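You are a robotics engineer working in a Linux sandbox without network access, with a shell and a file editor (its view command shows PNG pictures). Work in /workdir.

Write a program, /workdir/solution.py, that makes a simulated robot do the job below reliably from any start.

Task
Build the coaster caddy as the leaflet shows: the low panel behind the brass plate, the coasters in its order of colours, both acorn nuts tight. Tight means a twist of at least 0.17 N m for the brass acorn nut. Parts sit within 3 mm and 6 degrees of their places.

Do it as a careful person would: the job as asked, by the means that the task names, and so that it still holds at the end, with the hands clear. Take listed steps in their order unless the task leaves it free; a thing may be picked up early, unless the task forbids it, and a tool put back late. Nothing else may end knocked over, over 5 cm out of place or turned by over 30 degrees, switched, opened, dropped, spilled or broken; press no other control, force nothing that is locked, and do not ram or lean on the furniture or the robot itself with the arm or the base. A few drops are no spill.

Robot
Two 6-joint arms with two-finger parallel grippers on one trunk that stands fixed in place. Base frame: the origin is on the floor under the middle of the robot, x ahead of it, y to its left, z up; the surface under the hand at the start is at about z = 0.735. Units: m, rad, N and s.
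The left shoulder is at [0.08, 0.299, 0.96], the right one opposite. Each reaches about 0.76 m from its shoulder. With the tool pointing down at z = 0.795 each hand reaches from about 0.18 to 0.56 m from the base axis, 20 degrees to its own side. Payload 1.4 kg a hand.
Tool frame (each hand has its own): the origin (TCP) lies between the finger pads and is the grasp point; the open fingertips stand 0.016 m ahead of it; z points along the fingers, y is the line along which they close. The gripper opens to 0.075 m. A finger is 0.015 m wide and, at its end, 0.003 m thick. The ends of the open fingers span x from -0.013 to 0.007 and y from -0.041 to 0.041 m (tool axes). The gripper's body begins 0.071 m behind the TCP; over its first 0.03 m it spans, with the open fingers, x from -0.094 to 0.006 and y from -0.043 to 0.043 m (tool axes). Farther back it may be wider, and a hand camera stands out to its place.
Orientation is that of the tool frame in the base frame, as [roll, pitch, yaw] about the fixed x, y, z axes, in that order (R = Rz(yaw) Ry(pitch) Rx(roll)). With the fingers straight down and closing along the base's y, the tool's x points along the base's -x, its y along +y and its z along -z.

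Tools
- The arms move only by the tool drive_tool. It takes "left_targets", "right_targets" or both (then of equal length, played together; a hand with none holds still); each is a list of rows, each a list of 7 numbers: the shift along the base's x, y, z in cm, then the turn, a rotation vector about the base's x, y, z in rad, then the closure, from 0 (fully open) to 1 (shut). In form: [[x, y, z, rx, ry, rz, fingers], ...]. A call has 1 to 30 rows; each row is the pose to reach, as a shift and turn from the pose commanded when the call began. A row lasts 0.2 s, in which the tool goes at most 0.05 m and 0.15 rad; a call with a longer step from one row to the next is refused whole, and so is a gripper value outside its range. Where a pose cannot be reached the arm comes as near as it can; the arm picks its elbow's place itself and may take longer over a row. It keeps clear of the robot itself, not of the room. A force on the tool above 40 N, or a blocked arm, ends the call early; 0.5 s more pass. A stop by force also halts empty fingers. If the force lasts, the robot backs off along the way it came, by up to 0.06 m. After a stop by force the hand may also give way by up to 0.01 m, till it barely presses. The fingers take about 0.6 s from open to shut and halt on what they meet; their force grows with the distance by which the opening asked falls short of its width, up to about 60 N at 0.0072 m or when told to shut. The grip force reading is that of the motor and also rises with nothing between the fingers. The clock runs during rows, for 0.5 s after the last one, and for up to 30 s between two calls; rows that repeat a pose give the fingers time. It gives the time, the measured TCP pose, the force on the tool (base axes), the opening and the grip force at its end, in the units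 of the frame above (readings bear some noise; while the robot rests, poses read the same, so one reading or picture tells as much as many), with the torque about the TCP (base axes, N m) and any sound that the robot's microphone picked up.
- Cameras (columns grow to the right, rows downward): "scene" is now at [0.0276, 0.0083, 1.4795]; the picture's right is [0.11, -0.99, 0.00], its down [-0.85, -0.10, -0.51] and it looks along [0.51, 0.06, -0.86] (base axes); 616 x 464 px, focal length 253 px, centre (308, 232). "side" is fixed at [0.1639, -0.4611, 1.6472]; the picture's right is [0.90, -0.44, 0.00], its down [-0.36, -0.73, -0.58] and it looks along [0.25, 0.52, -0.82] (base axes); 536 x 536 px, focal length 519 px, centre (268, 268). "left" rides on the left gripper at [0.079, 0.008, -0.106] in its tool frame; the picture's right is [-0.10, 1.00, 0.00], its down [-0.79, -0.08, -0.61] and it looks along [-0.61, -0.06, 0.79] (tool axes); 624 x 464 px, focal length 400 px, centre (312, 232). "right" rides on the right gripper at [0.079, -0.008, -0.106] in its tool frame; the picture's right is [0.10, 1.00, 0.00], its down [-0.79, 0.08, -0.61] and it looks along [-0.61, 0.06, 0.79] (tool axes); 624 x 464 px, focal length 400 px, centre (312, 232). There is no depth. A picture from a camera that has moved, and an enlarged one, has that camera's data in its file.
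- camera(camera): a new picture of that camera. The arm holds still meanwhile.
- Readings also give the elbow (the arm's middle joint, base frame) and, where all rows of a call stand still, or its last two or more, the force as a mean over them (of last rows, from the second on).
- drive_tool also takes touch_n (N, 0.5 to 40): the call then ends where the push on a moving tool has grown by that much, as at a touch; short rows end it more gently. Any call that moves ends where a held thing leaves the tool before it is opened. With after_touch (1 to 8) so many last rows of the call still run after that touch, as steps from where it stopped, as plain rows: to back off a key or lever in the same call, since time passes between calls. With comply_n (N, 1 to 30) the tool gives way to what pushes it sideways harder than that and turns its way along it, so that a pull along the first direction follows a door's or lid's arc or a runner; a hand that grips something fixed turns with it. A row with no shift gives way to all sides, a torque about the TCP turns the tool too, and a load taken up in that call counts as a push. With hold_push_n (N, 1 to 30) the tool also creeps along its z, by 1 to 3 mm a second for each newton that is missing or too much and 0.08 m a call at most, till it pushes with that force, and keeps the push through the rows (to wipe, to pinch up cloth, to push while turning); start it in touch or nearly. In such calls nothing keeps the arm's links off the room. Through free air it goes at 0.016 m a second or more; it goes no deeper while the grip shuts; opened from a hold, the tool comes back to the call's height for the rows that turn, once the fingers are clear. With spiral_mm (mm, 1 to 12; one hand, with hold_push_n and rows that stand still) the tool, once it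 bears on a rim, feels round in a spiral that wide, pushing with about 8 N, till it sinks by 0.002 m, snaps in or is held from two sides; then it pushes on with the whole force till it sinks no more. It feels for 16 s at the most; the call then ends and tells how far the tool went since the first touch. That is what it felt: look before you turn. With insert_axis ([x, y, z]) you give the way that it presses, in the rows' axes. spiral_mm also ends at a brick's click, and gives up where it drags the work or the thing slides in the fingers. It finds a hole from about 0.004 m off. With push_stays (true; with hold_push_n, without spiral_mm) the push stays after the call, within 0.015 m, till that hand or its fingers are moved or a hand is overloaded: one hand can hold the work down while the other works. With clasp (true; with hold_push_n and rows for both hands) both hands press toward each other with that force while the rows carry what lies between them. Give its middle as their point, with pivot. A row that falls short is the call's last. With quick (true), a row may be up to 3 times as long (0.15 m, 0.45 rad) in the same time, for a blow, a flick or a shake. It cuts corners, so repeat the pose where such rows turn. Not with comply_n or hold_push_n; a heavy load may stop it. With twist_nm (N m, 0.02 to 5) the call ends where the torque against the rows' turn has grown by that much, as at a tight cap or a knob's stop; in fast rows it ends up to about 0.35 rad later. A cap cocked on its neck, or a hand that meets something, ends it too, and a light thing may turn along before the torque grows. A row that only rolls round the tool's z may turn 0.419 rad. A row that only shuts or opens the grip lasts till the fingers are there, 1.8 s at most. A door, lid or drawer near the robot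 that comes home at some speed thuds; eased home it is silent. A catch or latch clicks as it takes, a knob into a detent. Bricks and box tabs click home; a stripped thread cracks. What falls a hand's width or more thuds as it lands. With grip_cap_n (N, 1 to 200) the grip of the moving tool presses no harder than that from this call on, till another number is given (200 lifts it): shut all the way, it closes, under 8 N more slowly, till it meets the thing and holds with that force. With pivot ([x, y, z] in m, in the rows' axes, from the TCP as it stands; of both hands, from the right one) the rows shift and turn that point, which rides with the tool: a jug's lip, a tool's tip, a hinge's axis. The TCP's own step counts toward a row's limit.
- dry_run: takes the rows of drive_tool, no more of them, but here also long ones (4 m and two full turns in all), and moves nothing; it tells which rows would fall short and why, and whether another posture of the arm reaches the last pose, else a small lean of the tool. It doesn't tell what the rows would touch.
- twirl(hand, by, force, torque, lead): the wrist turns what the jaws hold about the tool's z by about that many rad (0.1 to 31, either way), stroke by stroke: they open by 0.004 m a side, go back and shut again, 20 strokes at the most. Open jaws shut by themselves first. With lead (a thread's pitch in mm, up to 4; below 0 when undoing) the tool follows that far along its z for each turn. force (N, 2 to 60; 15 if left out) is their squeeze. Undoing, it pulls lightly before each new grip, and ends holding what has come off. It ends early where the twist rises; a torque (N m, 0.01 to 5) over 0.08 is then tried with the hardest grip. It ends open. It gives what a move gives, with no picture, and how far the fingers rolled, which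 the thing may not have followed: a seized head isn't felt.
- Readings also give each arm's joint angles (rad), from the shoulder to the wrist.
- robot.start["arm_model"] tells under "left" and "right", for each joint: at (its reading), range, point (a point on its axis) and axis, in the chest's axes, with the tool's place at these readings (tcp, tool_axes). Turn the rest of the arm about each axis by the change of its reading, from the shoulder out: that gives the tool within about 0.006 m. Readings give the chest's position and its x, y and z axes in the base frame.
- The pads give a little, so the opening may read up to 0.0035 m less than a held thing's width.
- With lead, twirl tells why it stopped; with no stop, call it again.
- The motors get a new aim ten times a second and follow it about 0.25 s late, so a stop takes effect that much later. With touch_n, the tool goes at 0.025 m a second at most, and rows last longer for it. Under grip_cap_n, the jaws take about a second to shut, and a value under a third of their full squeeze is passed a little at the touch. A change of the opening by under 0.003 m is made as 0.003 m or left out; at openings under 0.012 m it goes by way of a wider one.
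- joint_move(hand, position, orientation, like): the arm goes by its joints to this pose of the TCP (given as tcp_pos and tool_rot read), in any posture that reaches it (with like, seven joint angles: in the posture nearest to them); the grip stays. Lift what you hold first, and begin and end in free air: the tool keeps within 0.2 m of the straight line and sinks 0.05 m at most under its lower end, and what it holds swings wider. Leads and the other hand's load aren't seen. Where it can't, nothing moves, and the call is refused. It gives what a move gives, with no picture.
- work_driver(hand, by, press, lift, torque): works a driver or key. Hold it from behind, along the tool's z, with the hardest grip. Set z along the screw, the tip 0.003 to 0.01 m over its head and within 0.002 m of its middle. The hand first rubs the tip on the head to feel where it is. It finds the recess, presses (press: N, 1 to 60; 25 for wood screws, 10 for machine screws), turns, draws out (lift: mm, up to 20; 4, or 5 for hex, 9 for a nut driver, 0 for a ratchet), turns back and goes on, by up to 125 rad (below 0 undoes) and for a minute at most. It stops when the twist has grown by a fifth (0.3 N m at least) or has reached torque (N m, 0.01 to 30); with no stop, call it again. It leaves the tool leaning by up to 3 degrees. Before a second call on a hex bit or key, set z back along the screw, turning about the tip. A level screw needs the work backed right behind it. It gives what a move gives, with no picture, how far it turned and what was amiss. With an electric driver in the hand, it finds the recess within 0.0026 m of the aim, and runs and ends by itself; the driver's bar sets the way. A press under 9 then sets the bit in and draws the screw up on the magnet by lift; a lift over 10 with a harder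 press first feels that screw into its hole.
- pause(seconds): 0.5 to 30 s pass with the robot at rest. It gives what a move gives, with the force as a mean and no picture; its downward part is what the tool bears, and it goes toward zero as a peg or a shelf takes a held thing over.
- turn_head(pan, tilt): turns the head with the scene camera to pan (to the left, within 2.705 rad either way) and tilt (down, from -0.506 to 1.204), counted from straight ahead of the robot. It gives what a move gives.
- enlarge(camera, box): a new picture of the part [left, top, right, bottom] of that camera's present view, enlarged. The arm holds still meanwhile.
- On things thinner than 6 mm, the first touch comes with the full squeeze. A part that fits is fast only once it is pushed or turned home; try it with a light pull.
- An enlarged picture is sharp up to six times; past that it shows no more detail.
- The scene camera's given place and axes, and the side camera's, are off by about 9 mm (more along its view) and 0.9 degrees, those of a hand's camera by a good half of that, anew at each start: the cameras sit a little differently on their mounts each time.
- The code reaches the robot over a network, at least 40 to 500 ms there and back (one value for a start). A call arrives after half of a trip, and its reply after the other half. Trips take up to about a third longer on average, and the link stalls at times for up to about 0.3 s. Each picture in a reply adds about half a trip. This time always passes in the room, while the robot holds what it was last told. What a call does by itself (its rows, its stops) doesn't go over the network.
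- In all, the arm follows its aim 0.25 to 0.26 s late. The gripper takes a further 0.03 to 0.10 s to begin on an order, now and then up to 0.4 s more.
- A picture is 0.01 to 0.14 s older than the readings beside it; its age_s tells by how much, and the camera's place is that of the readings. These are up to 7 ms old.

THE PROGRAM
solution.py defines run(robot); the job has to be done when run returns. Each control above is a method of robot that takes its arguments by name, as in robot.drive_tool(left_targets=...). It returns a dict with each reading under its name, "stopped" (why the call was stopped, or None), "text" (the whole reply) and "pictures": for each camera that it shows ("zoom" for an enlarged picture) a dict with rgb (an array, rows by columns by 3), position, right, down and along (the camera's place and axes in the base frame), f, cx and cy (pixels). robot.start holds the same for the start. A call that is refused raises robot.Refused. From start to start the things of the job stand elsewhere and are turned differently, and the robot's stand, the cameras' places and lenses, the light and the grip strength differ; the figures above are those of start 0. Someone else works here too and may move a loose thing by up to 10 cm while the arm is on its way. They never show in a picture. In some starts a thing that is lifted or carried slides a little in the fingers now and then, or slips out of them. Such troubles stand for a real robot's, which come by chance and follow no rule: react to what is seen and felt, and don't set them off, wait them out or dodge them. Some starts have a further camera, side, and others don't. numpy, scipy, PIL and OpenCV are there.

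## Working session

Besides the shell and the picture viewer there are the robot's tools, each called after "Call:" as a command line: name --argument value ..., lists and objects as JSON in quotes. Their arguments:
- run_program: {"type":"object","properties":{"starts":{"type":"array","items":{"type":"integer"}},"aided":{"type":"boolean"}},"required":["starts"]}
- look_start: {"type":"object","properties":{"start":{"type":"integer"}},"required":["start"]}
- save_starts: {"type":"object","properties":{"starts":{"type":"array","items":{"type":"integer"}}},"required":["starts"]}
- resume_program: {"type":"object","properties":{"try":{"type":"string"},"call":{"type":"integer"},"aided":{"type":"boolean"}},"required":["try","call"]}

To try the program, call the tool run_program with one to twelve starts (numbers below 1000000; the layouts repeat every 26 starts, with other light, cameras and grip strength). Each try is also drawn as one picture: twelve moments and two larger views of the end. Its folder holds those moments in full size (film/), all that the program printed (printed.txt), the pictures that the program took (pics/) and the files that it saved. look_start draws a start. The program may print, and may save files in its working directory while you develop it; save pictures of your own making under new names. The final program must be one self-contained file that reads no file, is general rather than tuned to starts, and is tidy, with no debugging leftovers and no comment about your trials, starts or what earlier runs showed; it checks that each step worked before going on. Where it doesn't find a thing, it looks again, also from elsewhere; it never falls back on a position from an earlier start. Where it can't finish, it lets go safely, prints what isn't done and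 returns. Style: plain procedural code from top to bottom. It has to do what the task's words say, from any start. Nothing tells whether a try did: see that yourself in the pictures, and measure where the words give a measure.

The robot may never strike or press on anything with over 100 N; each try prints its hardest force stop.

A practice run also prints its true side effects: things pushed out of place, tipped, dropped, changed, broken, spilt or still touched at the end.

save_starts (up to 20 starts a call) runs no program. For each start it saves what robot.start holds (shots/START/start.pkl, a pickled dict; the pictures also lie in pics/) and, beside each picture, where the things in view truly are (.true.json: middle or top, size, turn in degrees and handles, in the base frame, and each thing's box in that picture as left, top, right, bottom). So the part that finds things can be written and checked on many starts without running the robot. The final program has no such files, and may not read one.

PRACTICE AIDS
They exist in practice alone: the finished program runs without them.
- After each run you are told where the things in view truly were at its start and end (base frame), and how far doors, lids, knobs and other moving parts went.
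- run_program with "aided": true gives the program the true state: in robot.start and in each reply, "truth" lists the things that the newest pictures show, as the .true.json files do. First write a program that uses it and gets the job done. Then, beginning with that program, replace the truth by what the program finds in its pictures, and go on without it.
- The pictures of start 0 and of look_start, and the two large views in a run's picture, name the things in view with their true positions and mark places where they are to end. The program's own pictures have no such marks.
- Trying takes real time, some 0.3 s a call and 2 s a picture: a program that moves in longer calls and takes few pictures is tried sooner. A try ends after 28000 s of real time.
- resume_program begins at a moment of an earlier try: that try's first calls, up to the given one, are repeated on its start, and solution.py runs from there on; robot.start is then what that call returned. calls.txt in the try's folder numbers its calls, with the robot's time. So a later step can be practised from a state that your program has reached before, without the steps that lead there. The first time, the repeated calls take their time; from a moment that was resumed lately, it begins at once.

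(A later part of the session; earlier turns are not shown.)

```bash
cd /workdir; cat src/p1_shapes.py src/p2_vision.py
```

```text
"""Builds the coaster caddy with both arms.

Lengths are millimetres and poses are 4 x 4 matrices. The working frame is that of the
project board: its origin lies on the middle of the mat, x away from the robot, z up.
Every thing is a model of convex solids whose edges are fitted to the pictures.
"""
import itertools
from types import SimpleNamespace as Record

import cv2
import numpy as np
from scipy.linalg import block_diag
from scipy.spatial import ConvexHull
from scipy.spatial.transform import Rotation


# ---------------------------------------------------------------- poses

def unit(v):
    return v / np.maximum(np.linalg.norm(v, axis=-1, keepdims=True), 1e-12)


def pose(position=(0, 0, 0), axes=np.eye(3)):
    T = np.eye(4)
    T[:3, :3], T[:3, 3] = axes, position
    return T


def upright(x=0, y=0, z=0, yaw=0):
    """A pose that is turned about the vertical only (degrees)."""
    return pose((x, y, z), Rotation.from_euler("z", yaw, degrees=True).as_matrix())


def raised(T, height):
    return pose((0, 0, height)) @ T


def tool_pose(position, yaw, pitch):
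    """Fingers down, then leaning ahead by pitch, then turned by yaw (degrees)."""
    return pose(position, Rotation.from_euler("ZY", [yaw, 180 - pitch], degrees=True).as_matrix())


def heading(T):
    """The yaw of an upright thing or of a leaning tool, in degrees."""
    return np.degrees(np.arctan2(-T[0, 1], T[1, 1]))


def tilt_of(T):
    return np.degrees(np.arccos(np.clip(T[2, 2], -1, 1)))


def inverse(T):
    return pose(-T[:3, :3].T @ T[:3, 3], T[:3, :3].T)


def apply(T, points):
    return points @ np.swapaxes(T[..., :3, :3], -1, -2) + (T[:3, 3] if T.ndim == 2 else T[:, None, :3, 3])


def motion(step):
    """The pose, or the poses, given by a shift and a rotation vector."""
    step = np.asarray(step, float)
    T = np.zeros(step.shape[:-1] + (4, 4))
    T[..., :3, :3] = Rotation.from_rotvec(step[..., 3:]).as_matrix()
    T[..., :3, 3], T[..., 3, 3] = step[..., :3], 1
    return T


def between(A, B):
    """Shift and rotation vector from pose A to pose B, in the axes of A."""
    T = inverse(A) @ B
    return np.r_[T[:3, 3], Rotation.from_matrix(T[:3, :3]).as_rotvec()]


def apart(A, B, lever=60):
    """How far two poses are apart, a turn counting by what it does at the lever's end."""
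    step = between(A, B)
    return max(np.linalg.norm(step[:3]), lever * np.linalg.norm(step[3:]))


def spread(shift, turn):
    """Covariance of a pose from its deviations in mm and degrees."""
    return np.diag(np.r_[np.ones(3) * shift, np.radians(np.ones(3) * turn)] ** 2 + 1e-12)


def place_of(thing):
    return thing.pose if thing.parent is None else place_of(thing.parent) @ thing.pose


def put(thing, T, parent):
    """Sets a thing at T, from now on riding with parent."""
    thing.parent = parent
    thing.pose = T if parent is None else inverse(place_of(parent)) @ T


def rides_with(thing, other):
    return thing is not None and (thing is other or rides_with(thing.parent, other))


# ---------------------------------------------------------------- models

(MAT, WALNUT, BRASS, PINE, TAN, RED, BLACK, GREEN, WINE, HOLE, PAPER, TABLE, FINGER, ROBOT,
 UNKNOWN, LINE) = range(16)
TOP_COLOURS = np.array([
    [165, 185, 172], [72, 58, 49], [125, 95, 33], [195, 154, 104], [150, 105, 48], [111, 59, 53],
    [55, 53, 50], [65, 92, 67], [90, 51, 45], [15, 10, 8], [194, 199, 183], [165, 135, 93],
    [50, 50, 47], [50, 50, 47], [153, 138, 110], [0, 0, 0]], float)
SIDE_COLOURS = np.array([
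    [92, 74, 48], [48, 37, 27], [105, 85, 30], [97, 80, 50], [100, 70, 29], [73, 36, 29],
    [30, 26, 18], [33, 40, 21], [46, 23, 14], [15, 10, 8], [194, 199, 183], [157, 130, 93],
    [36, 35, 29], [36, 35, 29], [153, 138, 110], [0, 0, 0]], float)

ROD_Y, ROD_TOP, ROD_STEP, FLOOR, RIB_TOP = 93.4, 157.0, 144.0, 10.0, 23.5
END_HEIGHT, SHOULDER, GROOVE_X = 125.0, 66.0, 50.6
SLOT_PITCH, HANDLE_HEIGHT, BLOCK_HEIGHT = 26.0, 12.0, 10.0
NUT_SEAT, THREAD_LENGTH, THREAD_PITCH = FLOOR + END_HEIGHT + HANDLE_HEIGHT, 6.0, 1.0
NUT_MIDDLE = np.array([0, 0, 8.5])


def solid(corners, material, rounding=0.5):
    """A convex solid with its face planes and, for each edge, its ends and both face normals."""
    corners = np.array(corners, float)
    hull = ConvexHull(corners)
    planes, face = np.unique(hull.equations.round(6) + 0.0, axis=0, return_inverse=True)
    face = face.ravel()
    edges = [(*corners[np.delete(hull.simplices[i], k)], planes[face[i], :3], planes[face[j], :3])
             for i, around in enumerate(hull.neighbors) for k, j in enumerate(around)
             if face[i] < face[j]]
    return Record(corners=corners, planes=planes, edges=edges, rounding=rounding,
                  materials=np.full(len(planes), material), low=corners.min(0), high=corners.max(0))


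def box(xs, ys, zs, material, rounding=0.5):
    return solid(list(itertools.product(xs, ys, zs)), material, rounding)


def lifted(outline, axis, level):
    return np.insert(np.array(outline, float), axis, level, axis=1)


def prism(outline, axis, levels, material, rounding=0.5):
    return solid(np.concatenate([lifted(outline, axis, h) for h in levels]), material, rounding)


def circle(radius, count, centre=(0, 0)):
    angles = (np.arange(count) + 0.5) * 2 * np.pi / count
    return centre + radius * np.c_[np.cos(angles), np.sin(angles)]


def painted(outline, axis, level, facing, inner, outer):
    """The border of a patch of colour on a face."""
    points, normal = lifted(outline, axis, level), np.eye(3)[axis] * facing
    if np.cross(points[1] - points[0], points[2] - points[1]) @ normal < 0:
        points = points[::-1]
    return [(a, b, normal, inner, outer) for a, b in zip(points, np.roll(points, -1, 0))]


def depth_in(solids, points):
    """How far each point lies outside the nearest solid; below zero inside."""
    return np.min([(points @ s.planes[:, :3].T + s.planes[:, 3]).max(1) for s in solids], axis=0)


def shape(solids, marks=(), plain=(), length=5.0):
    """A model: its solids, and its edges and marks cut into short pieces. Plain solids give none."""
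    lines = [(a, b, n1, n2, s.rounding, -1, -1) for s in solids for a, b, n1, n2 in s.edges]
    lines += [(np.array(a), np.array(b), n, n, 0, inner, outer) for a, b, n, inner, outer in marks]
    rows = []
    for a, b, *rest in lines:
        count = max(1, round(np.linalg.norm(b - a) / length))
        rows += [np.hstack([a + (b - a) * (k + 0.5) / count, (b - a) / (2 * count), *rest])
                 for k in range(count)]
    rows, every = np.reshape(rows, (-1, 15)), [*solids, *plain]
    middle, n1, n2 = rows[:, :3], rows[:, 6:9], rows[:, 9:12]
    cosine = (n1 * n2).sum(1, keepdims=True)
    over = [middle + 0.3 * (a + unit(a * cosine - b)) for a, b in ((n1, n2), (n2, n1))]
    rows = rows[(rows[:, 13] >= 0) | (np.minimum(*[depth_in(every, p) for p in over]) > 0)]
    corners = np.concatenate([s.corners for s in every])
    return Record(solids=every, low=corners.min(0), high=corners.max(0), middle=rows[:, :3],
                  half=rows[:, 3:6], n1=rows[:, 6:9], n2=rows[:, 9:12], rounding=rows[:, 12:13],
                  paint=rows[:, 13:15].astype(int))


def board_shape():
    """The cutting mat with its grid, back rail, label and the holders of the parts."""
    solids = [box((-175, 175), (-370, 370), (-9, 0), MAT, 0),
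              box((168.7, 175), (-370, 370), (0, 23.8), PINE, 0)]
    for s in (-1, 1):
        solids += [box((5.4, 74.6), (y + s * 4.1, y + s * 9.4), (0, 15.5), PINE, 0)
                   for y in 150 + 37 * np.arange(6)]
        solids += [box((-4.8, 64.8), (y + s * 9, y + s * 14.6), (0, 13.5), PINE, 0) for y in (-170, -240)]
        solids += [box((x + s * 4.3, x + s * 9.5), (185.4, 304.6), (0, 11.3), PINE, 0) for x in (-45, -100)]
        solids += [box((-114.8, -65.2), (s * 60 - 214.8, s * 60 - 205.2), (0, BLOCK_HEIGHT), PINE, 0)]
    xs, ys, up = -167.49 + 25.39 * np.arange(13), -353.85 + 25.41 * np.arange(29), np.eye(3)[2]
    grid = [((x, ys[0], 0), (x, ys[-1], 0), up, LINE, MAT) for x in xs]
    grid += [((xs[0], y, 0), (160, y, 0), up, LINE, MAT) for y in ys]
    return shape(solids, grid, [box((-165, -131), (-76, 76), (-1, 0.3), PAPER),
                                box((-200, 300), (-450, 450), (-40, -9), TABLE)], length=8)


def base_shape():
    sides = [-84.5, *[(k - 2.5) * SLOT_PITCH + s * 3.7 for k in range(6) for s in (-1, 1)], 84.5]
    solids = [box((-62, 62), (-112, 112), (0, FLOOR), WALNUT, 2)]
    solids += [box((-45.5, 45.5), sides[k:k + 2], (FLOOR, RIB_TOP), WALNUT, 0.1) for k in range(0, 14, 2)]
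    solids += [prism(circle(2.92, 16, (0, y)), 2, (FLOOR, ROD_TOP), BRASS, 0.8) for y in (-ROD_Y, ROD_Y)]
    return shape(solids, plain=[box((-63.5, -62), (-30, 30), (1, FLOOR), BRASS)])


def end_shape():
    """Grooves on the +y face, star on the -y face."""
    top = [(-43.2, SHOULDER), (43.2, SHOULDER), (16.2, END_HEIGHT), (-16.2, END_HEIGHT)]
    solids = [prism(top, 1, (-8, 8), WALNUT, 2.7), box((-47.3, 47.3), (-8, 8), (0, SHOULDER), WALNUT, 1.4),
              prism(circle(26.45, 24, (0, 48)), 1, (-8.6, -8), TAN, 0.1)]
    for s in (-1, 1):
        solids += [box((s * 47.3, s * 53.9), (-8, 3.4), (0, SHOULDER), WALNUT, 1.4),
                   box((s * 53.9, s * 60), (-8, 8), (0, SHOULDER), WALNUT, 1.4)]
    return shape(solids, painted(circle(3.68, 10), 2, END_HEIGHT, 1, HOLE, WALNUT))


def panel_shape(height):
    sheet = box((-3, 3), (-89.5, 89.5), (0, height), TAN, 1.2)
    sheet.materials[np.abs(sheet.planes[:, 0]) < 0.5] = WINE
    return shape([sheet])


def coaster_shape(colour):
    outline = [(32 * sx + 13 * np.cos(a), 45 + 32 * sz + 13 * np.sin(a))
               for k, (sx, sz) in enumerate([(1, 1), (-1, 1), (-1, -1), (1, -1)])
               for a in (k + np.linspace(0, 1, 5)) * np.pi / 2]
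    rings = [line for s in (-1, 1) for radius, inner, outer in ((34.4, TAN, colour), (30.8, colour, TAN))
             for line in painted(circle(radius, 36, (0, 45)), 1, 3 * s, s, inner, outer)]
    return shape([prism(outline, 1, (-3, 3), colour, 0.9)], rings)


def handle_shape():
    solids = [box((-13, 13), ys, (0, HANDLE_HEIGHT), material, 0.5)
              for ys, material in (((-108, -58.7), WALNUT), ((-58.7, 58.7), RED), ((58.7, 108), WALNUT))]
    return shape(solids, [line for y in (-ROD_Y, ROD_Y)
                          for line in painted(circle(4.17, 10, (0, y)), 2, HANDLE_HEIGHT, 1, HOLE, WALNUT)])


def nut_shape():
    profile = [(11.8, 0), (12.35, 0.6), (12.35, 11.7), (10.4, 14.9), (7.9, 17.4), (4.8, 19), (2, 19.7)]
    return shape([solid(np.concatenate([lifted(circle(r, 24), 2, z) for r, z in profile]), BRASS, 0)],
                 painted(circle(3.3, 10), 2, 0, -1, HOLE, BRASS))


# Sections of a finger in the tool frame: z, x of its near and far edge, y of its outer and inner face.
FINGER_SECTIONS = np.array([
    [15.0, 5.42, -5.13, 2.91, 0.09], [7.2, 5.47, -13.38, 4.31, 0.19], [-5.8, 5.46, -23.88, 6.6, 0.39],
    [-12.8, 5.81, -30.49, 7.72, 0.94], [-19.8, 5.96, -36.56, 10.52, 1.29], [-27.8, 5.98, -44.1, 13.87, 1.86],
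    [-37.8, 5.97, -55, 18.09, 1], [-47.8, 5.86, -75, 22.4, 1], [-71, 6, -88, 30, 1]])


def finger_shape(side):
    cuts = [[(near, side * outer, z), (near, side * inner, z), (far, side * inner, z)]
            for z, near, far, outer, inner in FINGER_SECTIONS]
    slabs = [solid(a + b, FINGER, 0) for a, b in zip(cuts, cuts[1:])]
    return shape(slabs[:6], plain=slabs[6:], length=2.5)


def gripper_shape():
    return shape([], plain=[box((-94, 6), (-43, 43), (-101, -71), ROBOT),
                            prism(circle(32, 8, (-44, 0)), 2, (-200, -101), ROBOT),
                            box((-15, 60), (-8, 8), (-140, -120), ROBOT)])


def link_shape(length):
    return shape([], plain=[prism(circle(45, 8), 2, (-35, length + 35), ROBOT)])


def new_thing(name, model, T=np.eye(4), parent=None):
    return Record(name=name, shape=model, pose=T, home=T, parent=parent, dropped=False)


def kit():
    """The board and the parts that it has holders for."""
    end = end_shape()
    things = [new_thing("board", board_shape()), new_thing("base", base_shape()),
              new_thing("right end", end, upright(30, -240)), new_thing("left end", end, upright(30, -170)),
              new_thing("tall panel", panel_shape(64), upright(-45, 245)),
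              new_thing("low panel", panel_shape(36), upright(-100, 245)),
              new_thing("handle", handle_shape(), upright(-90, -210, BLOCK_HEIGHT))]
    things += [new_thing(f"coaster {k}", coaster_shape(BLACK), upright(40, 150 + 37 * k)) for k in range(6)]
    return {thing.name: thing for thing in things}


# ---------------------------------------------------------------- vision

EDGE_WORTH = 0.4  # neighbouring pieces of an edge err alike, so each counts for less than one measurement


def new_view(picture, eye):
    """A picture, taken from the place of the frame eye."""
    rgb = np.asarray(picture["rgb"], np.float32)
    return Record(image=cv2.GaussianBlur(rgb, (0, 0), 0.6), f=picture["f"], eye=eye,
                  centre=np.array([picture["cx"], picture["cy"]]) - 0.5, size=np.array(rgb.shape[1::-1]))


def to_pixels(view, points):
    """Pixels of points that are given in the camera's own frame."""
    return points[..., :2] / np.maximum(points[..., 2:], 1.0) * view.f + view.centre


def project(view, points):
    return to_pixels(view, apply(inverse(place_of(view.eye)), points))


def colour_of(material, light):
    return SIDE_COLOURS[material] + (TOP_COLOURS - SIDE_COLOURS)[material] * light[:, None]


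def cast(view, pixels, things):
    """What each pixel should show: point, distance, material, colour and the thing's index."""
    camera = place_of(view.eye)
    rays = unit(np.c_[(pixels - view.centre) / view.f, np.ones(len(pixels))]) @ camera[:3, :3].T
    distance, material = np.full(len(rays), 5000.0), np.full(len(rays), UNKNOWN)
    light, owner = np.ones(len(rays)), np.full(len(rays), -1)
    for index, thing in enumerate(things):
        T = place_of(thing)
        origin, ways = apply(inverse(T), camera[:3, 3]), rays @ T[:3, :3]
        for s in thing.shape.solids:
            middle = (s.low + s.high) / 2 - origin
            near = np.flatnonzero(middle @ middle - (ways @ middle) ** 2 < np.sum((s.high - s.low) ** 2) / 4)
            slope = s.planes[:, :3] @ ways[near].T + 1e-12
            meet = -(s.planes[:, :3] @ origin + s.planes[:, 3])[:, None] / slope
            entries = np.where(slope < 0, meet, -np.inf)
            entry, leave = entries.max(0), np.where(slope > 0, meet, np.inf).min(0)
            hit = (entry > 0) & (entry < leave) & (entry < distance[near])
            face, near = entries[:, hit].argmax(0), near[hit]
            distance[near], material[near], owner[near] = entry[hit], s.materials[face], index
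            light[near] = np.clip(s.planes[face, :3] @ T[2, :3], 0, 1)
    return Record(point=camera[:3, 3] + rays * distance[:, None], distance=distance, material=material,
                  light=light, colour=colour_of(material, light), owner=owner)


def facing_edges(thing, origin):
    """The edge pieces of a thing that face a camera, shifted as far as their rounding makes them seem."""
    model, T = thing.shape, place_of(thing)
    sight = unit(apply(inverse(T), origin) - model.middle)
    a, b = (model.n1 * sight).sum(1), (model.n2 * sight).sum(1)
    cosine, mark = (model.n1 * model.n2).sum(1), model.paint[:, 0] >= 0
    rim, ridge = (a > 0) != (b > 0), unit(model.n1 + model.n2)
    outward = unit(np.cross(model.half, sight))
    outward *= np.sign((outward * np.where(mark[:, None], np.cross(model.half, model.n1), ridge))
                       .sum(1, keepdims=True))
    core = model.middle - model.rounding * (model.n1 + model.n2) / (1.001 + cosine[:, None])
    points = core + model.rounding * np.where(rim[:, None], outward, ridge)
    keep = np.where(mark, a > 0.2, np.where(cosine < 0.8, np.maximum(a, b) > 0.12, rim))
    R = T[:3, :3].T
    return apply(T, points[keep]), model.half[keep] @ R, outward[keep] @ R, model.paint[keep]


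def subset(record, chosen):
    return Record(**{key: value[chosen] for key, value in vars(record).items()})


def expected_edges(view, things, used):
    """The edge pieces of the used things that the view should show with some contrast."""
    camera = place_of(view.eye)
    found = [facing_edges(thing, camera[:3, 3]) for thing in used]
    e = Record(**{key: np.concatenate(parts)
                  for key, parts in zip(("point", "half", "outward", "paint"), zip(*found))})
    numbers = {id(thing): index for index, thing in enumerate(things)}
    e.owner = np.repeat([numbers[id(thing)] for thing in used], [len(f[0]) for f in found])
    e.pixel = project(view, e.point)
    e.along = project(view, e.point + e.half) - e.pixel
    e.length = np.linalg.norm(e.along, axis=1)
    e = subset(e, (e.pixel > 6).all(1) & (e.pixel < view.size - 7).all(1) & (e.length > 0.7)
               & ((e.point - camera[:3, 3]) @ camera[:3, 2] > 30))
    e.across = unit(e.along[:, ::-1] * [1, -1])
    e.across *= np.sign(((project(view, e.point + e.outward) - e.pixel) * e.across).sum(1, keepdims=True))
    e.distance, e.line = np.linalg.norm(e.point - camera[:3, 3], axis=1), e.paint[:, 0] == LINE
    aside = np.where(e.line, 4.0, 2.0)[:, None] * e.across
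    both = cast(view, np.r_[e.pixel - aside, e.pixel + aside], things)
    inner, outer = subset(both, slice(len(aside))), subset(both, slice(len(aside), None))
    mark, slack = e.paint[:, :1] >= 0, 4 + 8 * e.distance / view.f
    first = np.where(mark, colour_of(e.paint[:, 0], inner.light), inner.colour)
    second = np.where(mark, colour_of(e.paint[:, 1], outer.light), outer.colour)
    e.step, e.tones = unit(second - first), tones(second) - tones(first)
    e.contrast = np.linalg.norm(second - first, axis=1) / (np.linalg.norm(first + second, axis=1) / 2 + 30)
    seen = (inner.owner == e.owner) & (np.abs(inner.distance - e.distance) < 3 * slack)
    seen &= (np.minimum(inner.distance, outer.distance) > e.distance - slack - 4) & (outer.material != ROBOT)
    seen &= ~mark[:, 0] | (outer.owner == e.owner)
    seen &= np.where(e.line, (inner.material == MAT) & (outer.material == MAT), e.contrast > 0.2)
    return subset(e, seen)


def find_edges(view, e, reach):
    """Offset in pixels from each expected piece to the edge in the picture, and how clear that is."""
    span = int(np.ceil(reach.max()))
    across, along = np.arange(-span - 3, span + 4), np.linspace(-0.85, 0.85, 5)
    grid = (e.pixel[:, None, None] + across[:, None, None] * e.across[:, None, None]
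            + along[:, None] * e.along[:, None, None]).astype(np.float32)
    strip = cv2.remap(view.image, grid.reshape(len(grid), -1, 2), None, cv2.INTER_LINEAR,
                      borderMode=cv2.BORDER_REPLICATE).reshape(len(grid), -1, len(along), 3).mean(2)
    step = ((strip[:, 3:-1] - strip[:, 1:-3]) * e.step[:, None]).sum(2)
    level = np.linalg.norm(strip[:, 3:-1] + strip[:, 1:-3], axis=2) / 2 + 30
    grey = strip.mean(2)
    dip, slant = (grey[:, 4:] + grey[:, :-4]) / 2 - grey[:, 2:-2], np.abs(grey[:, 4:] - grey[:, :-4])
    thin = (dip - slant / 2) / (grey[:, 2:-2] + 20) / 0.025 * (dip < grey[:, 2:-2] / 4)
    signal = np.where(e.line[:, None], dip, step)
    clear = np.where(e.line[:, None], thin, step / level / (0.45 * e.contrast[:, None].clip(0.3, 0.9)))
    before, here, after, offsets = signal[:, :-2], signal[:, 1:-1], signal[:, 2:], across[3:-3]
    peak = (here >= before) & (here > after) & (np.abs(offsets) <= reach[:, None] + 0.5)
    clear = peak * clear[:, 1:-1].clip(0, 1) * (0.6 + 0.4 * here / np.maximum(here.max(1, keepdims=True), 1e-6))
    best = np.arange(len(grid)), (clear * np.exp(-0.5 * (offsets / (0.6 * reach[:, None])) ** 2)).argmax(1)
    fine = 0.5 * (before - after)[best] / np.minimum((before - 2 * here + after)[best], -1e-6)
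    return offsets[best[1]] + fine.clip(-0.5, 0.5), np.where(clear[best] > 0.3, clear[best], 0)


def edge_slopes(view, e, things, frames):
    """How many pixels each edge piece moves for small motions of the frames."""
    camera = place_of(view.eye)
    local = apply(inverse(camera), e.point)
    slope = (np.c_[e.across, -(e.across * local[:, :2]).sum(1) / local[:, 2]]
             * view.f / local[:, 2:]) @ camera[:3, :3].T
    blocks = []
    for frame in frames:
        T = place_of(frame)
        sign = np.array([rides_with(t, frame) for t in things], float)[e.owner] - rides_with(view.eye, frame)
        blocks += [sign[:, None] * part @ T[:3, :3] for part in (slope, np.cross(e.point - T[:3, 3], slope))]
    return np.hstack(blocks)


def fit(views, things, used, free, rounds=6, first_reach=14):
    """Moves the free frames, given as (frame, covariance), until the models match the pictures.

    Returns each frame's new covariance and, for each used thing, how many of its edge pieces
    should show and the share of them that was found.
    """
    frames, starts = [f for f, _ in free], [f.pose for f, _ in free]
    prior = np.zeros((6 * len(free),) * 2)
    for k, (_, covariance) in enumerate(free):
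        prior[6 * k:6 * k + 6, 6 * k:6 * k + 6] = covariance
    stiffness, covariance, limits = np.linalg.inv(prior), prior, np.geomspace(first_reach, 2, rounds - 1)
    for limit in [*limits, 2]:
        rows = [np.zeros((0, 5 + len(prior)))]
        for view in views:
            e = expected_edges(view, things, used)
            if len(e.point):
                J = edge_slopes(view, e, things, frames)
                reach = np.clip(3 * np.sqrt(((J @ prior) * J).sum(1)), 2, limit)
                offset, clear = find_edges(view, e, reach)
                noise = np.maximum(np.hypot(0.35, 0.15 * view.f / e.distance), reach / 4)
                rows.append(np.c_[offset, clear * ~(e.line & (reach > 5)), noise, e.owner, e.line, J])
        rows = np.concatenate(rows)
        (offset, clear, noise, owner, line), J = rows[:, :5].T, rows[:, 5:]
        moved = np.concatenate([between(start, frame.pose) for start, frame in zip(starts, frames)])
        step = np.zeros(len(prior))
        for _ in range(6):
            weight = EDGE_WORTH * clear / (noise ** 2 + (offset - J @ step) ** 2)
            covariance = np.linalg.inv(J.T @ (J * weight[:, None]) + stiffness)
            step = covariance @ (J.T @ (weight * offset) - stiffness @ moved)
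        for k, frame in enumerate(frames):
            frame.pose = frame.pose @ motion(step[6 * k:6 * k + 6])
    good = (clear > 0) & (np.abs(offset - J @ step) < 2 * noise)
    own = {t.name: (owner == k) & (line == 0) for k, t in enumerate(things)}
    return Record(covariance={f.name: covariance[6 * k:6 * k + 6, 6 * k:6 * k + 6] for k, f in enumerate(frames)},
                  count={name: int(m.sum()) for name, m in own.items()},
                  share={name: good[m].sum() / max(m.sum(), 1) for name, m in own.items()},
                  overall=good[line == 0].sum() / max((line == 0).sum(), 20))


def tones(colours):
    """Brightness and two hues; a change of light or colour cast only adds a constant to them."""
    r, g, b = np.moveaxis(np.log(colours + 12.0), -1, 0)
    return np.stack([g, 2 * (r - g), 2 * (b - g)], -1).astype(np.float32)


def pixel_grid(low, high, count):
    gap = np.sqrt(np.prod(high - low) / count)
    return np.mgrid[low[0] + gap / 2:high[0]:gap, low[1] + gap / 2:high[1]:gap].reshape(2, -1).T


def tone_image(view, blur, hiding):
    """The picture's tones, and as a fourth layer where none of the hiding things is in the way."""
    columns, lines = view.size // 8
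    pixels = (np.mgrid[:lines, :columns].reshape(2, -1).T[:, ::-1] + 0.5) * 8 - 0.5
    free = (cast(view, pixels, hiding).owner < 0).reshape(lines, columns).astype(np.float32)
    free = cv2.resize(cv2.erode(free, np.ones((3, 3))), tuple(view.size))
    return np.dstack([cv2.GaussianBlur(tones(view.image), (0, 0), blur), free])


def likeness(view, layers, points, expected):
    """For each set of points in the camera's frame, how well the picture follows the expected tones."""
    seen = cv2.remap(layers, to_pixels(view, points).astype(np.float32), None, cv2.INTER_LINEAR)
    weight = seen[..., 3:] > 0.99
    total = weight.sum(1, keepdims=True) + 1e-3
    a, b = [(x - (x * weight).sum(1, keepdims=True) / total) * weight for x in (seen[..., :3], expected)]
    match = (a * b).sum((1, 2)) / np.sqrt((a * a).sum((1, 2)) * (b * b).sum((1, 2)) + 1e-3)
    return match * np.minimum(1, total[:, 0, 0] / (0.2 * len(expected)))


def rough_fit(view, things, hiding, frame, covariance, seed=0):
    """Random search for the pose of a frame that carries the camera, by the colours of the picture."""
    random, start = np.random.default_rng(seed), frame.pose
    mean, scatter, stiffness = np.zeros(6), 1.5 * covariance, np.linalg.inv(covariance)
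    to_eye = inverse(place_of(view.eye)) @ place_of(frame)
    for blur, count in ((9, 1500), (8, 500), (6, 400), (5, 300), (4, 300), (3, 300), (2, 200), (2, 200)):
        hits = cast(view, pixel_grid(-0.08 * view.size, 1.08 * view.size, 2000), things)
        hits = subset(hits, hits.owner >= 0)
        points, expected = hits.point.astype(np.float32), tones(hits.colour)
        steps = random.multivariate_normal(mean, scatter, count)
        outer = place_of(frame) @ inverse(frame.pose) @ start
        cameras = (to_eye @ np.linalg.inv(outer @ motion(steps))).astype(np.float32)
        scores = likeness(view, tone_image(view, blur, hiding), apply(cameras, points), expected)
        best = steps[np.argsort(0.002 * ((steps @ stiffness) * steps).sum(1) - scores)[:25]]
        scatter = 0.15 * scatter + (best - mean).T @ (best - mean) / len(best) * 0.5 + np.cov(best.T) * 0.5
        mean = best[:12].mean(0)
        frame.pose = start @ motion(mean)
    return scores.max()


def sweep(view, things, used, frame, steps, blur):
    """How well the edges of the used things would match the picture after each step of the frame."""
    e, T = expected_edges(view, things, used), place_of(frame)
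    if len(e.point) < 8:
        return np.zeros(len(steps))
    e, scores = subset(e, slice(None, None, 1 + len(e.point) // 150)), []
    image = cv2.GaussianBlur(tones(view.image), (0, 0), blur)
    for some in np.array_split(steps, 1 + len(steps) // 5000):
        moves = T @ motion(some) @ inverse(T)
        moves = np.linalg.inv(moves) if rides_with(view.eye, frame) else moves
        pixels = to_pixels(view, apply(inverse(place_of(view.eye)) @ moves, e.point))
        inner, outer = [cv2.remap(image, (pixels + s * 2 * blur * e.across).astype(np.float32), None,
                                  cv2.INTER_LINEAR, borderMode=cv2.BORDER_REPLICATE) for s in (-1, 1)]
        change = outer - inner
        size = np.maximum(np.linalg.norm(change, axis=2), 0.6 * np.linalg.norm(e.tones, axis=1))
        scores.append(((change * unit(e.tones)).sum(2) / size).sum(1) / (len(e.point) + 20))
    return np.concatenate(scores)


def span(limit, step):
    return step * np.arange(-(limit // step), limit // step + 1)


def grid_steps(x=(0,), y=(0,), z=(0,), roll=(0,), pitch=(0,), yaw=(0,)):
    """Every combination of the given shifts and turns (degrees)."""
    return np.array(list(itertools.product(x, y, z, roll, pitch, yaw))) * np.repeat([1, np.pi / 180], 3)
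```

```bash
cd /workdir; cat src/p3_arms.py src/p4_moves.py
```

```text
# ---------------------------------------------------------------- the arms and their errors

JOINT_LOW = np.array([-2.583, -1.536, 0.035, -1.536, 0.035, -2.059])
JOINT_HIGH = np.array([3.019, 2.059, 3.054, 1.536, 3.107, 2.059])
JOINT_POINTS = np.array([[0, 0, -40.9], [20, 0, 0], [20, 0, 264], [-40, 0, 509], [-40, 0, 583], [-40, 0, 583]])
LINK_MASSES = np.array([1.2, 1.0, 0.4, 0.3, 0.7])
UPPER_ARM, FOREARM, FOREARM_BEND, WRIST = 264.0, np.hypot(60, 245), np.arctan2(-60, 245), 74.0
TOOL_LENGTH, TOOL_ASIDE, FULL_GAP = 166.3, 44.0, 75.0

# What makes a hand lie elsewhere than it is read, as parts of one vector that the pictures refine:
# the joints' zero, sag and backlash, the arm's stand, the tool's seat, and a rest that soon passes.
OFFSET, SAG, LASH, STAND, TOOL, REST = [slice(6 * k, 6 * k + 6) for k in range(6)]
USUAL_ERRORS = np.radians([0] * 6 + [0, 0.04, 0.16, 0.6, 0.6, 0.6] + [0.11] * 6 + [0] * 18)
REST_SPREAD = np.radians([0.05, 0.04, 0.04, 0.06, 0.08, 0.08])
ERROR_SPREAD = np.r_[np.radians([2.5] * 6 + [0, 0.05, 0.1, 0.4, 0.4, 0.4] + [0.04] * 6), [15, 15, 8],
                     np.radians([0.7, 0.7, 1.2]), [1] * 3, np.radians([0.4] * 3), REST_SPREAD]
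ERROR_DRIFT = np.r_[np.radians([0.01] * 6), [0] * 12, [0.03] * 3, [0] * 15]


class Unfinished(Exception):
    """A step of the job did not work."""


class Slipped(Exception):
    """A load has left the fingers."""


def chain(side, joints):
    """Points and axes of the joints, and the tool's pose, in the frame of the shoulder."""
    axes = np.array([[0, 0, -side], [0, 1, 0], [0, 1, 0], [0, 1, 0], [-side, 0, 0], [0, 1, 0]], float)
    turns, points, T = Rotation.from_rotvec(axes * joints[:, None]).as_matrix(), JOINT_POINTS.copy(), np.eye(4)
    for k, point in enumerate(JOINT_POINTS):
        points[k], axes[k] = apply(T, point), T[:3, :3] @ axes[k]
        T = T @ pose(point - turns[k] @ point, turns[k])
    home = pose((TOOL_ASIDE - 40, -side * TOOL_LENGTH, 583), [[1, 0, 0], [0, 0, -side], [0, side, 0]])
    return points, axes, T @ home


def solve_joints(side, T):
    """The joints that put the tool at T in the frame of the shoulder, or None."""
    wrist = T[:3, 3] - TOOL_LENGTH * T[:3, 2] - TOOL_ASIDE * T[:3, 0]
    bearing = np.arctan2(wrist[1], wrist[0])
    ahead = np.cos(bearing) * T[0, 2] + np.sin(bearing) * T[1, 2]
    aside = np.cos(bearing) * T[1, 2] - np.sin(bearing) * T[0, 2]
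    lean = np.arctan2(ahead, T[2, 2]) % (2 * np.pi)
    out, up = np.hypot(*wrist[:2]) - 20 - WRIST * np.sin(lean), wrist[2] - WRIST * np.cos(lean)
    cosine = (out ** 2 + up ** 2 - UPPER_ARM ** 2 - FOREARM ** 2) / (2 * UPPER_ARM * FOREARM)
    if abs(cosine) > 1:
        return None
    bend = np.arccos(cosine)
    shoulder = np.arctan2(out, up) - np.arctan2(FOREARM * np.sin(bend), UPPER_ARM + FOREARM * cosine)
    elbow = bend - FOREARM_BEND
    joints = np.array([-side * bearing, shoulder, elbow, lean - shoulder - elbow,
                       np.arccos(np.clip(-side * aside, -1, 1)), 0])
    roll = chain(side, joints)[2][:3, :3].T @ T[:3, :3]
    joints[5] = -side * np.arctan2(roll[1, 0], roll[0, 0])
    return joints


def gravity_torques(side, joints):
    points, axes, T = chain(side, joints)
    centres = np.r_[(points[1:4] + points[2:5]) / 2, [points[4], apply(T, np.array([-30, 0, -100]))]]
    carried = LINK_MASSES * (np.arange(5) >= np.arange(6)[:, None] - 1)
    levers = (carried[..., None] * (centres - points[:, None])).sum(1) / 1000
    return 9.8 * (axes[:, 1] * levers[:, 0] - axes[:, 0] * levers[:, 1])


def lag_after(arm, change, torques):
    """On which side of its backlash each link stands after the motors have turned by change."""
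    dragged = np.clip(arm.lag - change / np.maximum(arm.errors[LASH], 5e-4), -1, 1)
    return np.where(np.abs(torques) > 0.08, np.sign(torques), dragged)


def joint_errors(arm, joints, lag=None):
    return (arm.errors[OFFSET] + arm.errors[REST] + arm.errors[SAG] * gravity_torques(arm.side, joints)
            + arm.errors[LASH] * (arm.lag if lag is None else lag))


def true_chain(arm, joints):
    """Where the joints and the hand really are at these joint readings."""
    points, axes, T = chain(arm.side, joints + joint_errors(arm, joints))
    stand = arm.stand @ motion(arm.errors[STAND])
    return apply(stand, points), axes @ stand[:3, :3].T, stand @ T @ motion(arm.errors[TOOL])


def joints_for(arm, T):
    """The joint readings at which the hand is really at T, or None if that is out of reach."""
    stand = arm.stand @ motion(arm.errors[STAND])
    real = solve_joints(arm.side, inverse(stand) @ T @ inverse(motion(arm.errors[TOOL])))
    if real is None:
        return None
    joints = real - joint_errors(arm, real - arm.errors[OFFSET])
    lag = lag_after(arm, 6 * (joints - arm.joints), gravity_torques(arm.side, joints))
    joints = real - joint_errors(arm, joints, lag)
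    return joints if joint_room(joints) > 0.01 else None


def joint_room(joints):
    """How far the arm is from the nearest joint stop or from being stretched out."""
    return min((joints - JOINT_LOW).min(), (JOINT_HIGH - joints).min(), (joints[2] + FOREARM_BEND - 0.25) / 3)


def error_slopes(arm):
    """How the hand moves, in its own axes, for a change in each of the errors."""
    points, axes, T = true_chain(arm, arm.joints)
    stand = arm.stand @ motion(arm.errors[STAND])
    joints = np.r_[np.cross(axes, T[:3, 3] - points).T, axes.T]
    shifted = np.r_[stand[:3, :3], np.zeros((3, 3))]
    turned = np.r_[np.cross(stand[:3, :3].T, T[:3, 3] - stand[:3, 3]).T, stand[:3, :3]]
    own = np.kron(np.eye(2), T[:3, :3].T)
    joints, sag = own @ joints, gravity_torques(arm.side, arm.joints)
    return np.c_[joints, joints * sag, joints * arm.lag, own @ shifted, own @ turned, np.eye(6), joints]


def hand_covariance(arm):
    H = error_slopes(arm)
    return H @ arm.doubt @ H.T + spread(0.1, 0.02)


def learn_errors(arm, covariance):
    """Kalman update of the arm's errors from its hand's fitted pose and that pose's covariance."""
    before = arm.errors
    for _ in range(3):
        H, expected = error_slopes(arm), hand_covariance(arm)
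        gain = arm.doubt @ H.T @ np.linalg.inv(expected)
        arm.errors = before + gain @ (between(true_chain(arm, arm.joints)[2], arm.hand.pose)
                                      + H @ (arm.errors - before))
    arm.doubt = arm.doubt - gain @ (expected - covariance) @ gain.T + np.diag(ERROR_DRIFT ** 2)


def camera_pose(picture):
    axes = np.array([picture["right"], picture["down"], picture["along"]]).T
    return pose(1000 * np.array(picture["position"]), Rotation.from_matrix(axes).as_matrix())


def read_tool(reply, name):
    return pose(1000 * np.array(reply[name + "_tcp_pos"]),
                Rotation.from_euler("xyz", reply[name + "_tool_rot"]).as_matrix())


def new_arm(start, name, side):
    shoulder = pose(1000 * np.array(start["chest position"]) + (60, 300 * side, 0))
    hand = new_thing(name + " hand", gripper_shape())
    mount = inverse(read_tool(start, name)) @ camera_pose(start["pictures"][name])
    return Record(name=name, side=side, shoulder=shoulder, stand=shoulder, hand=hand, errors=USUAL_ERRORS,
                  doubt=np.diag(ERROR_SPREAD ** 2), eye=new_thing(name + " eye", None, mount, hand),
                  fingers=[new_thing(f"{name} finger {s}", finger_shape(s), parent=hand) for s in (-1, 1)],
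                  links=[new_thing(f"{name} link {k}", link_shape(length))
                         for k, length in enumerate((UPPER_ARM, FOREARM, WRIST))]
                  + [new_thing(name + " camera", shape([], plain=[box((68, 98), (-22, 22), (-135, -100), ROBOT)]),
                               parent=hand)],
                  grip=new_thing(name + " grip", None, parent=hand), load=None, opening=FULL_GAP,
                  joints=np.zeros(6), lag=np.zeros(6), command=read_tool(start, name))


def follow(arm, joints):
    """Brings the arm's model to these joint readings."""
    kept = np.ones(len(arm.errors))
    kept[REST] = np.exp(-np.abs(joints - arm.joints) / 0.02)
    arm.errors, arm.doubt = arm.errors * kept, arm.doubt * np.outer(kept, kept)
    arm.doubt[REST, REST] += np.diag((1 - kept[REST] ** 2) * REST_SPREAD ** 2)
    arm.lag = lag_after(arm, joints - arm.joints, gravity_torques(arm.side, joints))
    points, axes, arm.hand.pose = true_chain(arm, joints)
    arm.joints = joints
    for link, a, b, axis in zip(arm.links, points[1:4], points[2:5], axes[1:4]):
        link.pose = pose(a, np.c_[axis, np.cross(unit(b - a), axis), unit(b - a)])


def take_readings(cell, reply):
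    for arm in cell.arms:
        arm.read = read_tool(reply, arm.name)
        arm.gap, arm.twist = 1000 * reply[arm.name + "_finger_gap"], reply[arm.name + "_ft_torque"][2]
        joints = solve_joints(arm.side, inverse(arm.shoulder) @ arm.read)
        follow(arm, np.delete(reply[arm.name + "_joint angles"], 2) if joints is None else joints)
        for s, finger in zip((-1, 1), arm.fingers):
            finger.pose = pose((0, s * arm.gap / 2, 0))


def rows_for(arm, targets):
    """Rows of drive_tool for tool poses as the robot reads them."""
    turns = Rotation.from_matrix([T[:3, :3] @ arm.command[:3, :3].T for T in targets]).as_rotvec()
    closure = float(np.clip(1 - arm.opening / FULL_GAP, 0, 1))
    return [[*map(float, (T[:3, 3] - arm.command[:3, 3]) / 10), *map(float, turn), closure]
            for T, turn in zip(targets, turns)]


def as_read(arm, joints):
    return arm.shoulder @ chain(arm.side, joints)[2]


def drive(cell, arm, targets, touching=False, **options):
    """Sends the tool through poses as the robot reads them. Tells whether it got to the last one.

    The next move counts from where the tool came to rest, which makes up for sag and friction.
    After a move that ends touching something, it counts from where the tool was sent.
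    """
    for first in range(0, len(targets), 30):
        some = targets[first:first + 30]
        reply = cell.robot.drive_tool(**{arm.name + "_targets": rows_for(arm, some)}, **options)
        short = reply["stopped"] or "out of reach" in reply["text"]
        for T in some[:-1]:
            passed = solve_joints(arm.side, inverse(arm.shoulder) @ T)
            if not short and passed is not None and np.linalg.norm(T[:3, 3] - some[-1][:3, 3]) > 5:
                follow(arm, passed)
        take_readings(cell, reply)
        arm.command = arm.read if short or not touching and first + 30 >= len(targets) else some[-1]
        if short and arm.load:
            take_readings(cell, cell.robot.pause(seconds=1))
        if any(holder.load and holder.gap < 2 for holder in cell.arms):
            raise Slipped
        if short:
            return False
    return True


# ---------------------------------------------------------------- clearance and routes

BODY_SPHERES = np.array(
    [(x, y, -87, 19) for x in (-80, -56, -32, -8) for y in (-33, -11, 11, 33)]
    + [(-44, 0, z, 36) for z in (-125, -155, -185)]
    + [(83, 0, -116, 21), (55, 0, -125, 12), (35, 0, -128, 12), (12, 0, -132, 14)], float)
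TRAVEL_ROOM, ARM_ROOM = 12.0, 70.0


def surroundings():
    """Space to keep out of: the leaflet behind the mat, the neighbours beside it, the table."""
    return new_thing("surroundings", shape([], plain=[
        box((185, 500), (-900, 900), (-50, 330), UNKNOWN), box((-200, 185), (400, 900), (-50, 80), UNKNOWN),
        box((-260, 185), (-900, 900), (-80, -9), UNKNOWN)]))


def robot_shape():
    """The plate on which the arms stand, their feet and the post of the head."""
    feet = [box((0, 120), (y - 60, y + 60), (840, 895), ROBOT) for y in (-300, 300)]
    return shape([], plain=[box((-100, 165), (-450, 450), (700, 840), ROBOT),
                            box((-60, 50), (-50, 50), (840, 1500), ROBOT), *feet])


def hand_spheres(gap, load=None):
    """Spheres (x, y, z, radius) in the tool frame that cover the hand and what it holds."""
    levels = np.linspace(15, -71, 12)
    near, far, outer = [np.interp(-levels, -FINGER_SECTIONS[:, 0], FINGER_SECTIONS[:, k]) for k in (1, 2, 3)]
    finger = np.array([(x, gap / 2 + y, z, 1) for z, a, b, thick in zip(levels, near, far, outer)
                       for x in np.linspace(a, b, 2 + int((a - b) / 10))
                       for y in (1, np.interp(x, (b - 1, max(b, -13)), (2 if z > -40 else thick / 2, thick - 1)))])
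    parts = [BODY_SPHERES, finger, finger * (1, -1, 1, 1)]
    if load is not None:
        points = apply(load.parent.pose @ load.pose, load.shape.middle[load.shape.paint[:, 0] < 0])
        parts.append(np.c_[points, np.zeros(len(points))])
    return np.concatenate(parts)


def arm_spheres(arm, joints, of_hand):
    """Spheres that cover the links and the hand, in the board's frame."""
    points, _, T = true_chain(arm, joints)
    links = np.concatenate([np.linspace(points[k], points[k + 1], n)[1:] for k, n in ((1, 5), (2, 6), (3, 2))])
    return np.r_[np.c_[links, np.full(len(links), 42)], np.c_[apply(T, of_hand[:, :3]), of_hand[:, 3]]]


def room_to_things(spheres, things, enough=30.0):
    """The least distance from the spheres to the things, up to enough."""
    room = enough
    for thing in things:
        local, radius = apply(inverse(place_of(thing)), spheres[:, :3]), spheres[:, 3]
        near = np.maximum(thing.shape.low - local, local - thing.shape.high).max(1) - radius < room
        local, radius = local[near], radius[near]
        for s in thing.shape.solids if len(local) else ():
            outside = np.linalg.norm(np.maximum(np.maximum(s.low - local, local - s.high), 0), axis=1)
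            near = outside - radius < room
            if near.any():
                distance = np.maximum(depth_in([s], local[near]), np.where(outside > 0, outside, -1e3)[near])
                room = min(room, (distance - radius[near]).min())
    return room


def coarse_spheres(spheres):
    return np.r_[spheres[spheres[:, 3] > 5], spheres[spheres[:, 3] <= 5][::12]]


def room_between(spheres, others):
    a, b = coarse_spheres(spheres), coarse_spheres(others)
    return (np.linalg.norm(a[:, None, :3] - b[:, :3], axis=2) - a[:, 3:] - b[:, 3]).min()


def other_arm(cell, arm):
    return cell.arms[arm is cell.arms[0]]


def present_spheres(arm):
    return arm_spheres(arm, arm.joints, hand_spheres(arm.gap, arm.load))


def obstacles(cell, *but):
    return [t for t in [*cell.things.values(), cell.surroundings, cell.body]
            if not any(t is x for x in (*but, *[arm.load for arm in cell.arms]))]


def joint_line(a, b, step):
    return np.linspace(a, b, 2 + int(np.abs(b - a).max() / step))[1:]


def find_route(cell, arm, goal):
    """Joint poses that lead to the goal clear of everything, or None. Only near its ends may a route be tight."""
    of_hand, things = hand_spheres(arm.gap if arm.load else arm.opening, arm.load), obstacles(cell)
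    other = present_spheres(other_arm(cell, arm))
    ends = [arm_spheres(arm, joints, of_hand) for joints in (arm.joints, goal)]
    rooms = [room_to_things(spheres, things, 60) for spheres in ends]
    if rooms[1] < 3 or room_between(ends[1], other) < ARM_ROOM:
        return None
    wanted = min(TRAVEL_ROOM + 2 * np.sqrt(np.trace(hand_covariance(arm)[:3, :3])), 50)
    wanted_between = min(ARM_ROOM, room_between(ends[0], other)) - 2

    def is_clear(path):
        spheres = np.array([arm_spheres(arm, joints, of_hand) for joints in path])
        if room_between(spheres.reshape(-1, 4), other) < wanted_between:
            return False
        near_ends = [room - 2 + np.linalg.norm((spheres - end)[..., :3], axis=2) / 8 for room, end in zip(rooms, ends)]
        spheres[..., 3] += np.minimum(wanted, np.minimum(*near_ends))
        return room_to_things(spheres.reshape(-1, 4), things, 1) > 0

    random, drawn_in = np.random.default_rng(0), np.array([0, -0.3, 0, 0, 0, 0])
    detours = [[np.clip(arm.joints + (goal - arm.joints) * share + size * (drawn_in + random.normal(0, 0.3, 6)),
                        JOINT_LOW + 0.05, JOINT_HIGH - 0.05) for share in shares]
               for size in np.linspace(0.2, 2, 60) for shares in ([0.5], [0.1, 0.9])]
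    for height in (40, 80, 130):
        over = [joints_for(arm, raised(true_chain(arm, joints)[2], height)) for joints in (arm.joints, goal)]
        detours += [via for via in (over[:1], over[1:], over) if all(joints is not None for joints in via)]
    routes = [[arm.joints, *via, goal] for via in [[], *detours] if all(joint_room(j) > 0 for j in via)]
    routes.sort(key=lambda r: np.linalg.norm(np.diff(r, axis=0) * (2, 2, 2, 1, 1, 0.5), axis=1).sum())
    for route in routes:
        if all(is_clear(joint_line(a, b, step)) for step in (0.3, 0.025) for a, b in zip(route, route[1:])):
            return route
    return None


def eased(count):
    """Shares of a way for so many rows, starting and ending gently."""
    return (1 - np.cos(np.pi * np.arange(1, count + 1) / count)) / 2


def route_poses(arm, route):
    targets = []
    for a, b in zip(route, route[1:]):
        poses = [as_read(arm, joints) for joints in np.linspace(a, b, 9)]
        steps = np.array([between(A, B) for A, B in zip(poses, poses[1:])])
        count = 8 * max(np.linalg.norm(steps[:, :3], axis=1).max() / 25, np.linalg.norm(steps[:, 3:], axis=1).max() / 0.08)
        targets += [as_read(arm, a + (b - a) * share) for share in eased(2 + int(count))]
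    return targets


def travel(cell, arm, T):
    """Takes the hand to T through free air, moving the other arm aside if need be."""
    goal = joints_for(arm, T)
    route = None if goal is None else find_route(cell, arm, goal)
    if route is None and goal is not None and other_arm(cell, arm).load is None:
        park(cell, other_arm(cell, arm))
        route = find_route(cell, arm, goal)
    return route is not None and drive(cell, arm, route_poses(arm, route) + [as_read(arm, goal)])


def park(cell, arm):
    goal = solve_joints(arm.side, tool_pose((170, 130 * arm.side, 50), 0, 10))
    if np.abs(goal - arm.joints).max() < 0.05:
        return True
    route = find_route(cell, arm, goal)
    return route is not None and drive(cell, arm, route_poses(arm, route))


def straight(cell, arm, T, speed=8.0, rest=1, **options):
    """Moves the hand in a straight line to T, by about speed mm a row."""
    start = arm.hand.pose
    step = between(start, T)
    count = 1 + int(max(np.linalg.norm(step[:3]) / speed, np.linalg.norm(step[3:]) / 0.07))
    path = [joints_for(arm, start @ motion(step * share)) for share in eased(count)]
    if path[-1] is None:
        return False
    targets = [as_read(arm, joints) for joints in path if joints is not None]
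    return drive(cell, arm, targets + targets[-1:] * rest, **options)


# ---------------------------------------------------------------- looking

def hand_things(arm):
    return [arm.hand, *arm.fingers]


def everything(cell):
    return [*cell.things.values(), *[t for arm in cell.arms for t in hand_things(arm) + arm.links]]


def hand_view(cell, arm):
    return new_view(cell.robot.camera(camera=arm.name)["pictures"][arm.name], arm.eye)


def looking_at(arm, point, yaw, pitch, distance):
    """The hand's pose that shows a point just beyond the fingertips in its camera."""
    T = tool_pose((0, 0, 0), yaw, pitch)
    sight = apply(T @ arm.eye.pose, distance * unit(np.array([0, -0.23, 1])))
    return pose(np.array(point) - sight, T[:3, :3])


def scene_view(cell, points):
    """An enlarged picture from the head of the part of the room in which the points lie."""
    pixels = project(cell.overview, np.array(points, float))
    half = cell.overview.size * np.clip(((np.ptp(pixels, axis=0) + 12) / cell.overview.size).max(), 1 / 6, 1) / 2
    middle = np.clip((pixels.min(0) + pixels.max(0)) / 2, half, cell.overview.size - half)
    low, high = middle - half, middle + half
    reply = cell.robot.enlarge(camera="scene", box=[int(x) for x in (*low, *high)])
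    return new_view(reply["pictures"]["zoom"], cell.overview.eye)


def corners_of(low, high):
    return np.array(list(itertools.product(*zip(low, high))), float)


def find_board(cell):
    """Finds the board with the head's camera, which places the robot in the board's frame."""
    things, board = list(cell.things.values()), cell.things["board"]
    for attempt, (pan, tilt) in enumerate([(0, 1.0), (0.25, 0.95), (-0.25, 0.95), (0, 0.85)]):
        cell.robot.turn_head(pan=pan, tilt=tilt)
        picture = cell.robot.camera(camera="scene")["pictures"]["scene"]
        eye = new_thing("head", None, camera_pose(picture), cell.body)
        cell.overview, cell.body.pose = new_view(picture, eye), upright(-470, 0, -744)
        rough_fit(cell.overview, things, [], cell.body, spread((50, 100, 10), (0.5, 0.5, 3)), attempt)
        camera, stand = place_of(eye), cell.body.pose
        cell.body.pose = upright(stand[0, 3], stand[1, 3], -744, np.degrees(np.arctan2(stand[1, 0], stand[0, 0])))
        put(eye, camera, cell.body)
        view = scene_view(cell, corners_of((-200, -400, 0), (200, 400, 100)))
        if fit([view], things, things, [(eye, spread(15, 1.5))], rounds=9).share[board.name] > 0.5:
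            stand = place_of(eye) @ inverse(camera_pose(picture))
            camera, yaw = place_of(eye), np.degrees(np.arctan2(stand[1, 0], stand[0, 0]))
            middle = apply(inverse(stand), np.zeros(3))
            cell.body.pose = inverse(upright(middle[0], middle[1], 744, -yaw))
            put(eye, camera, cell.body)
            for arm in cell.arms:
                arm.stand = cell.body.pose @ arm.shoulder
                follow(arm, arm.joints)
            return
    raise Unfinished("the board with the kit was not found")


def find_mount(arm, view):
    """Finds where the camera sits on the hand from the fingers in its picture."""
    steps = grid_steps(span(18, 2), span(14, 1), span(20, 2))
    nominal, own = arm.eye.pose, hand_things(arm)
    arm.eye.pose = nominal @ motion(steps[sweep(view, own, arm.fingers, arm.eye, steps, 2).argmax()])
    if fit([view], own, arm.fingers, [(arm.eye, spread(4, 0.3))]).overall > 0.6:
        return True
    arm.eye.pose = nominal
    return False


def locate_hand(cell, arm, view):
    """Finds the hand on the board while its place is still unsure, and learns from it."""
    things, covariance = list(cell.things.values()), hand_covariance(arm)
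    for seed in range(3):
        arm.hand.pose = true_chain(arm, arm.joints)[2]
        if seed or np.trace(covariance[:3, :3]) > 9:
            rough_fit(view, things, hand_things(arm), arm.hand, covariance + spread(2, 0.3), seed)
        found = fit([view], everything(cell), things, [(arm.hand, spread(8, 2))], rounds=8)
        if found.overall > 0.55:
            measured = np.linalg.inv(found.covariance[arm.hand.name] + spread(0.1, 0.02))
            doubt = np.linalg.inv(measured + np.linalg.inv(covariance))
            expected = true_chain(arm, arm.joints)[2]
            arm.hand.pose = expected @ motion(doubt @ measured @ between(expected, arm.hand.pose))
            learn_errors(arm, doubt)
            return True
    arm.hand.pose = true_chain(arm, arm.joints)[2]
    return False


def calibrate(cell, arm):
    """Looks at the board from several postures to learn how the arm differs from its readings."""
    mounted, located = False, 0
    for y, yaw, pitch, distance in [(140, 0, 20, 400), (150, -45, 25, 350), (60, -90, 20, 330), (200, 35, 15, 330),
                                    (200, 0, 0, 300), (40, -20, 45, 300), (100, -60, 5, 320), (150, 0, 35, 300)]:
        if located < 6 and travel(cell, arm, looking_at(arm, (0, y * arm.side, 20), yaw * arm.side, pitch, distance)):
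            view = hand_view(cell, arm)
            mounted = mounted or find_mount(arm, view)
            located += mounted and locate_hand(cell, arm, view)
    if located < 3:
        raise Unfinished(f"the {arm.name} hand's camera did not find the board")


def new_cell(robot):
    """All that is known of the robot and the things around it."""
    cell = Record(robot=robot, things=kit(), surroundings=surroundings(), overview=None,
                  body=new_thing("robot", robot_shape(), upright(-470, 0, -744)),
                  arms=[new_arm(robot.start, "left", 1), new_arm(robot.start, "right", -1)])
    for arm in cell.arms:
        arm.stand = cell.body.pose @ arm.shoulder
    take_readings(cell, robot.start)
    return cell
```

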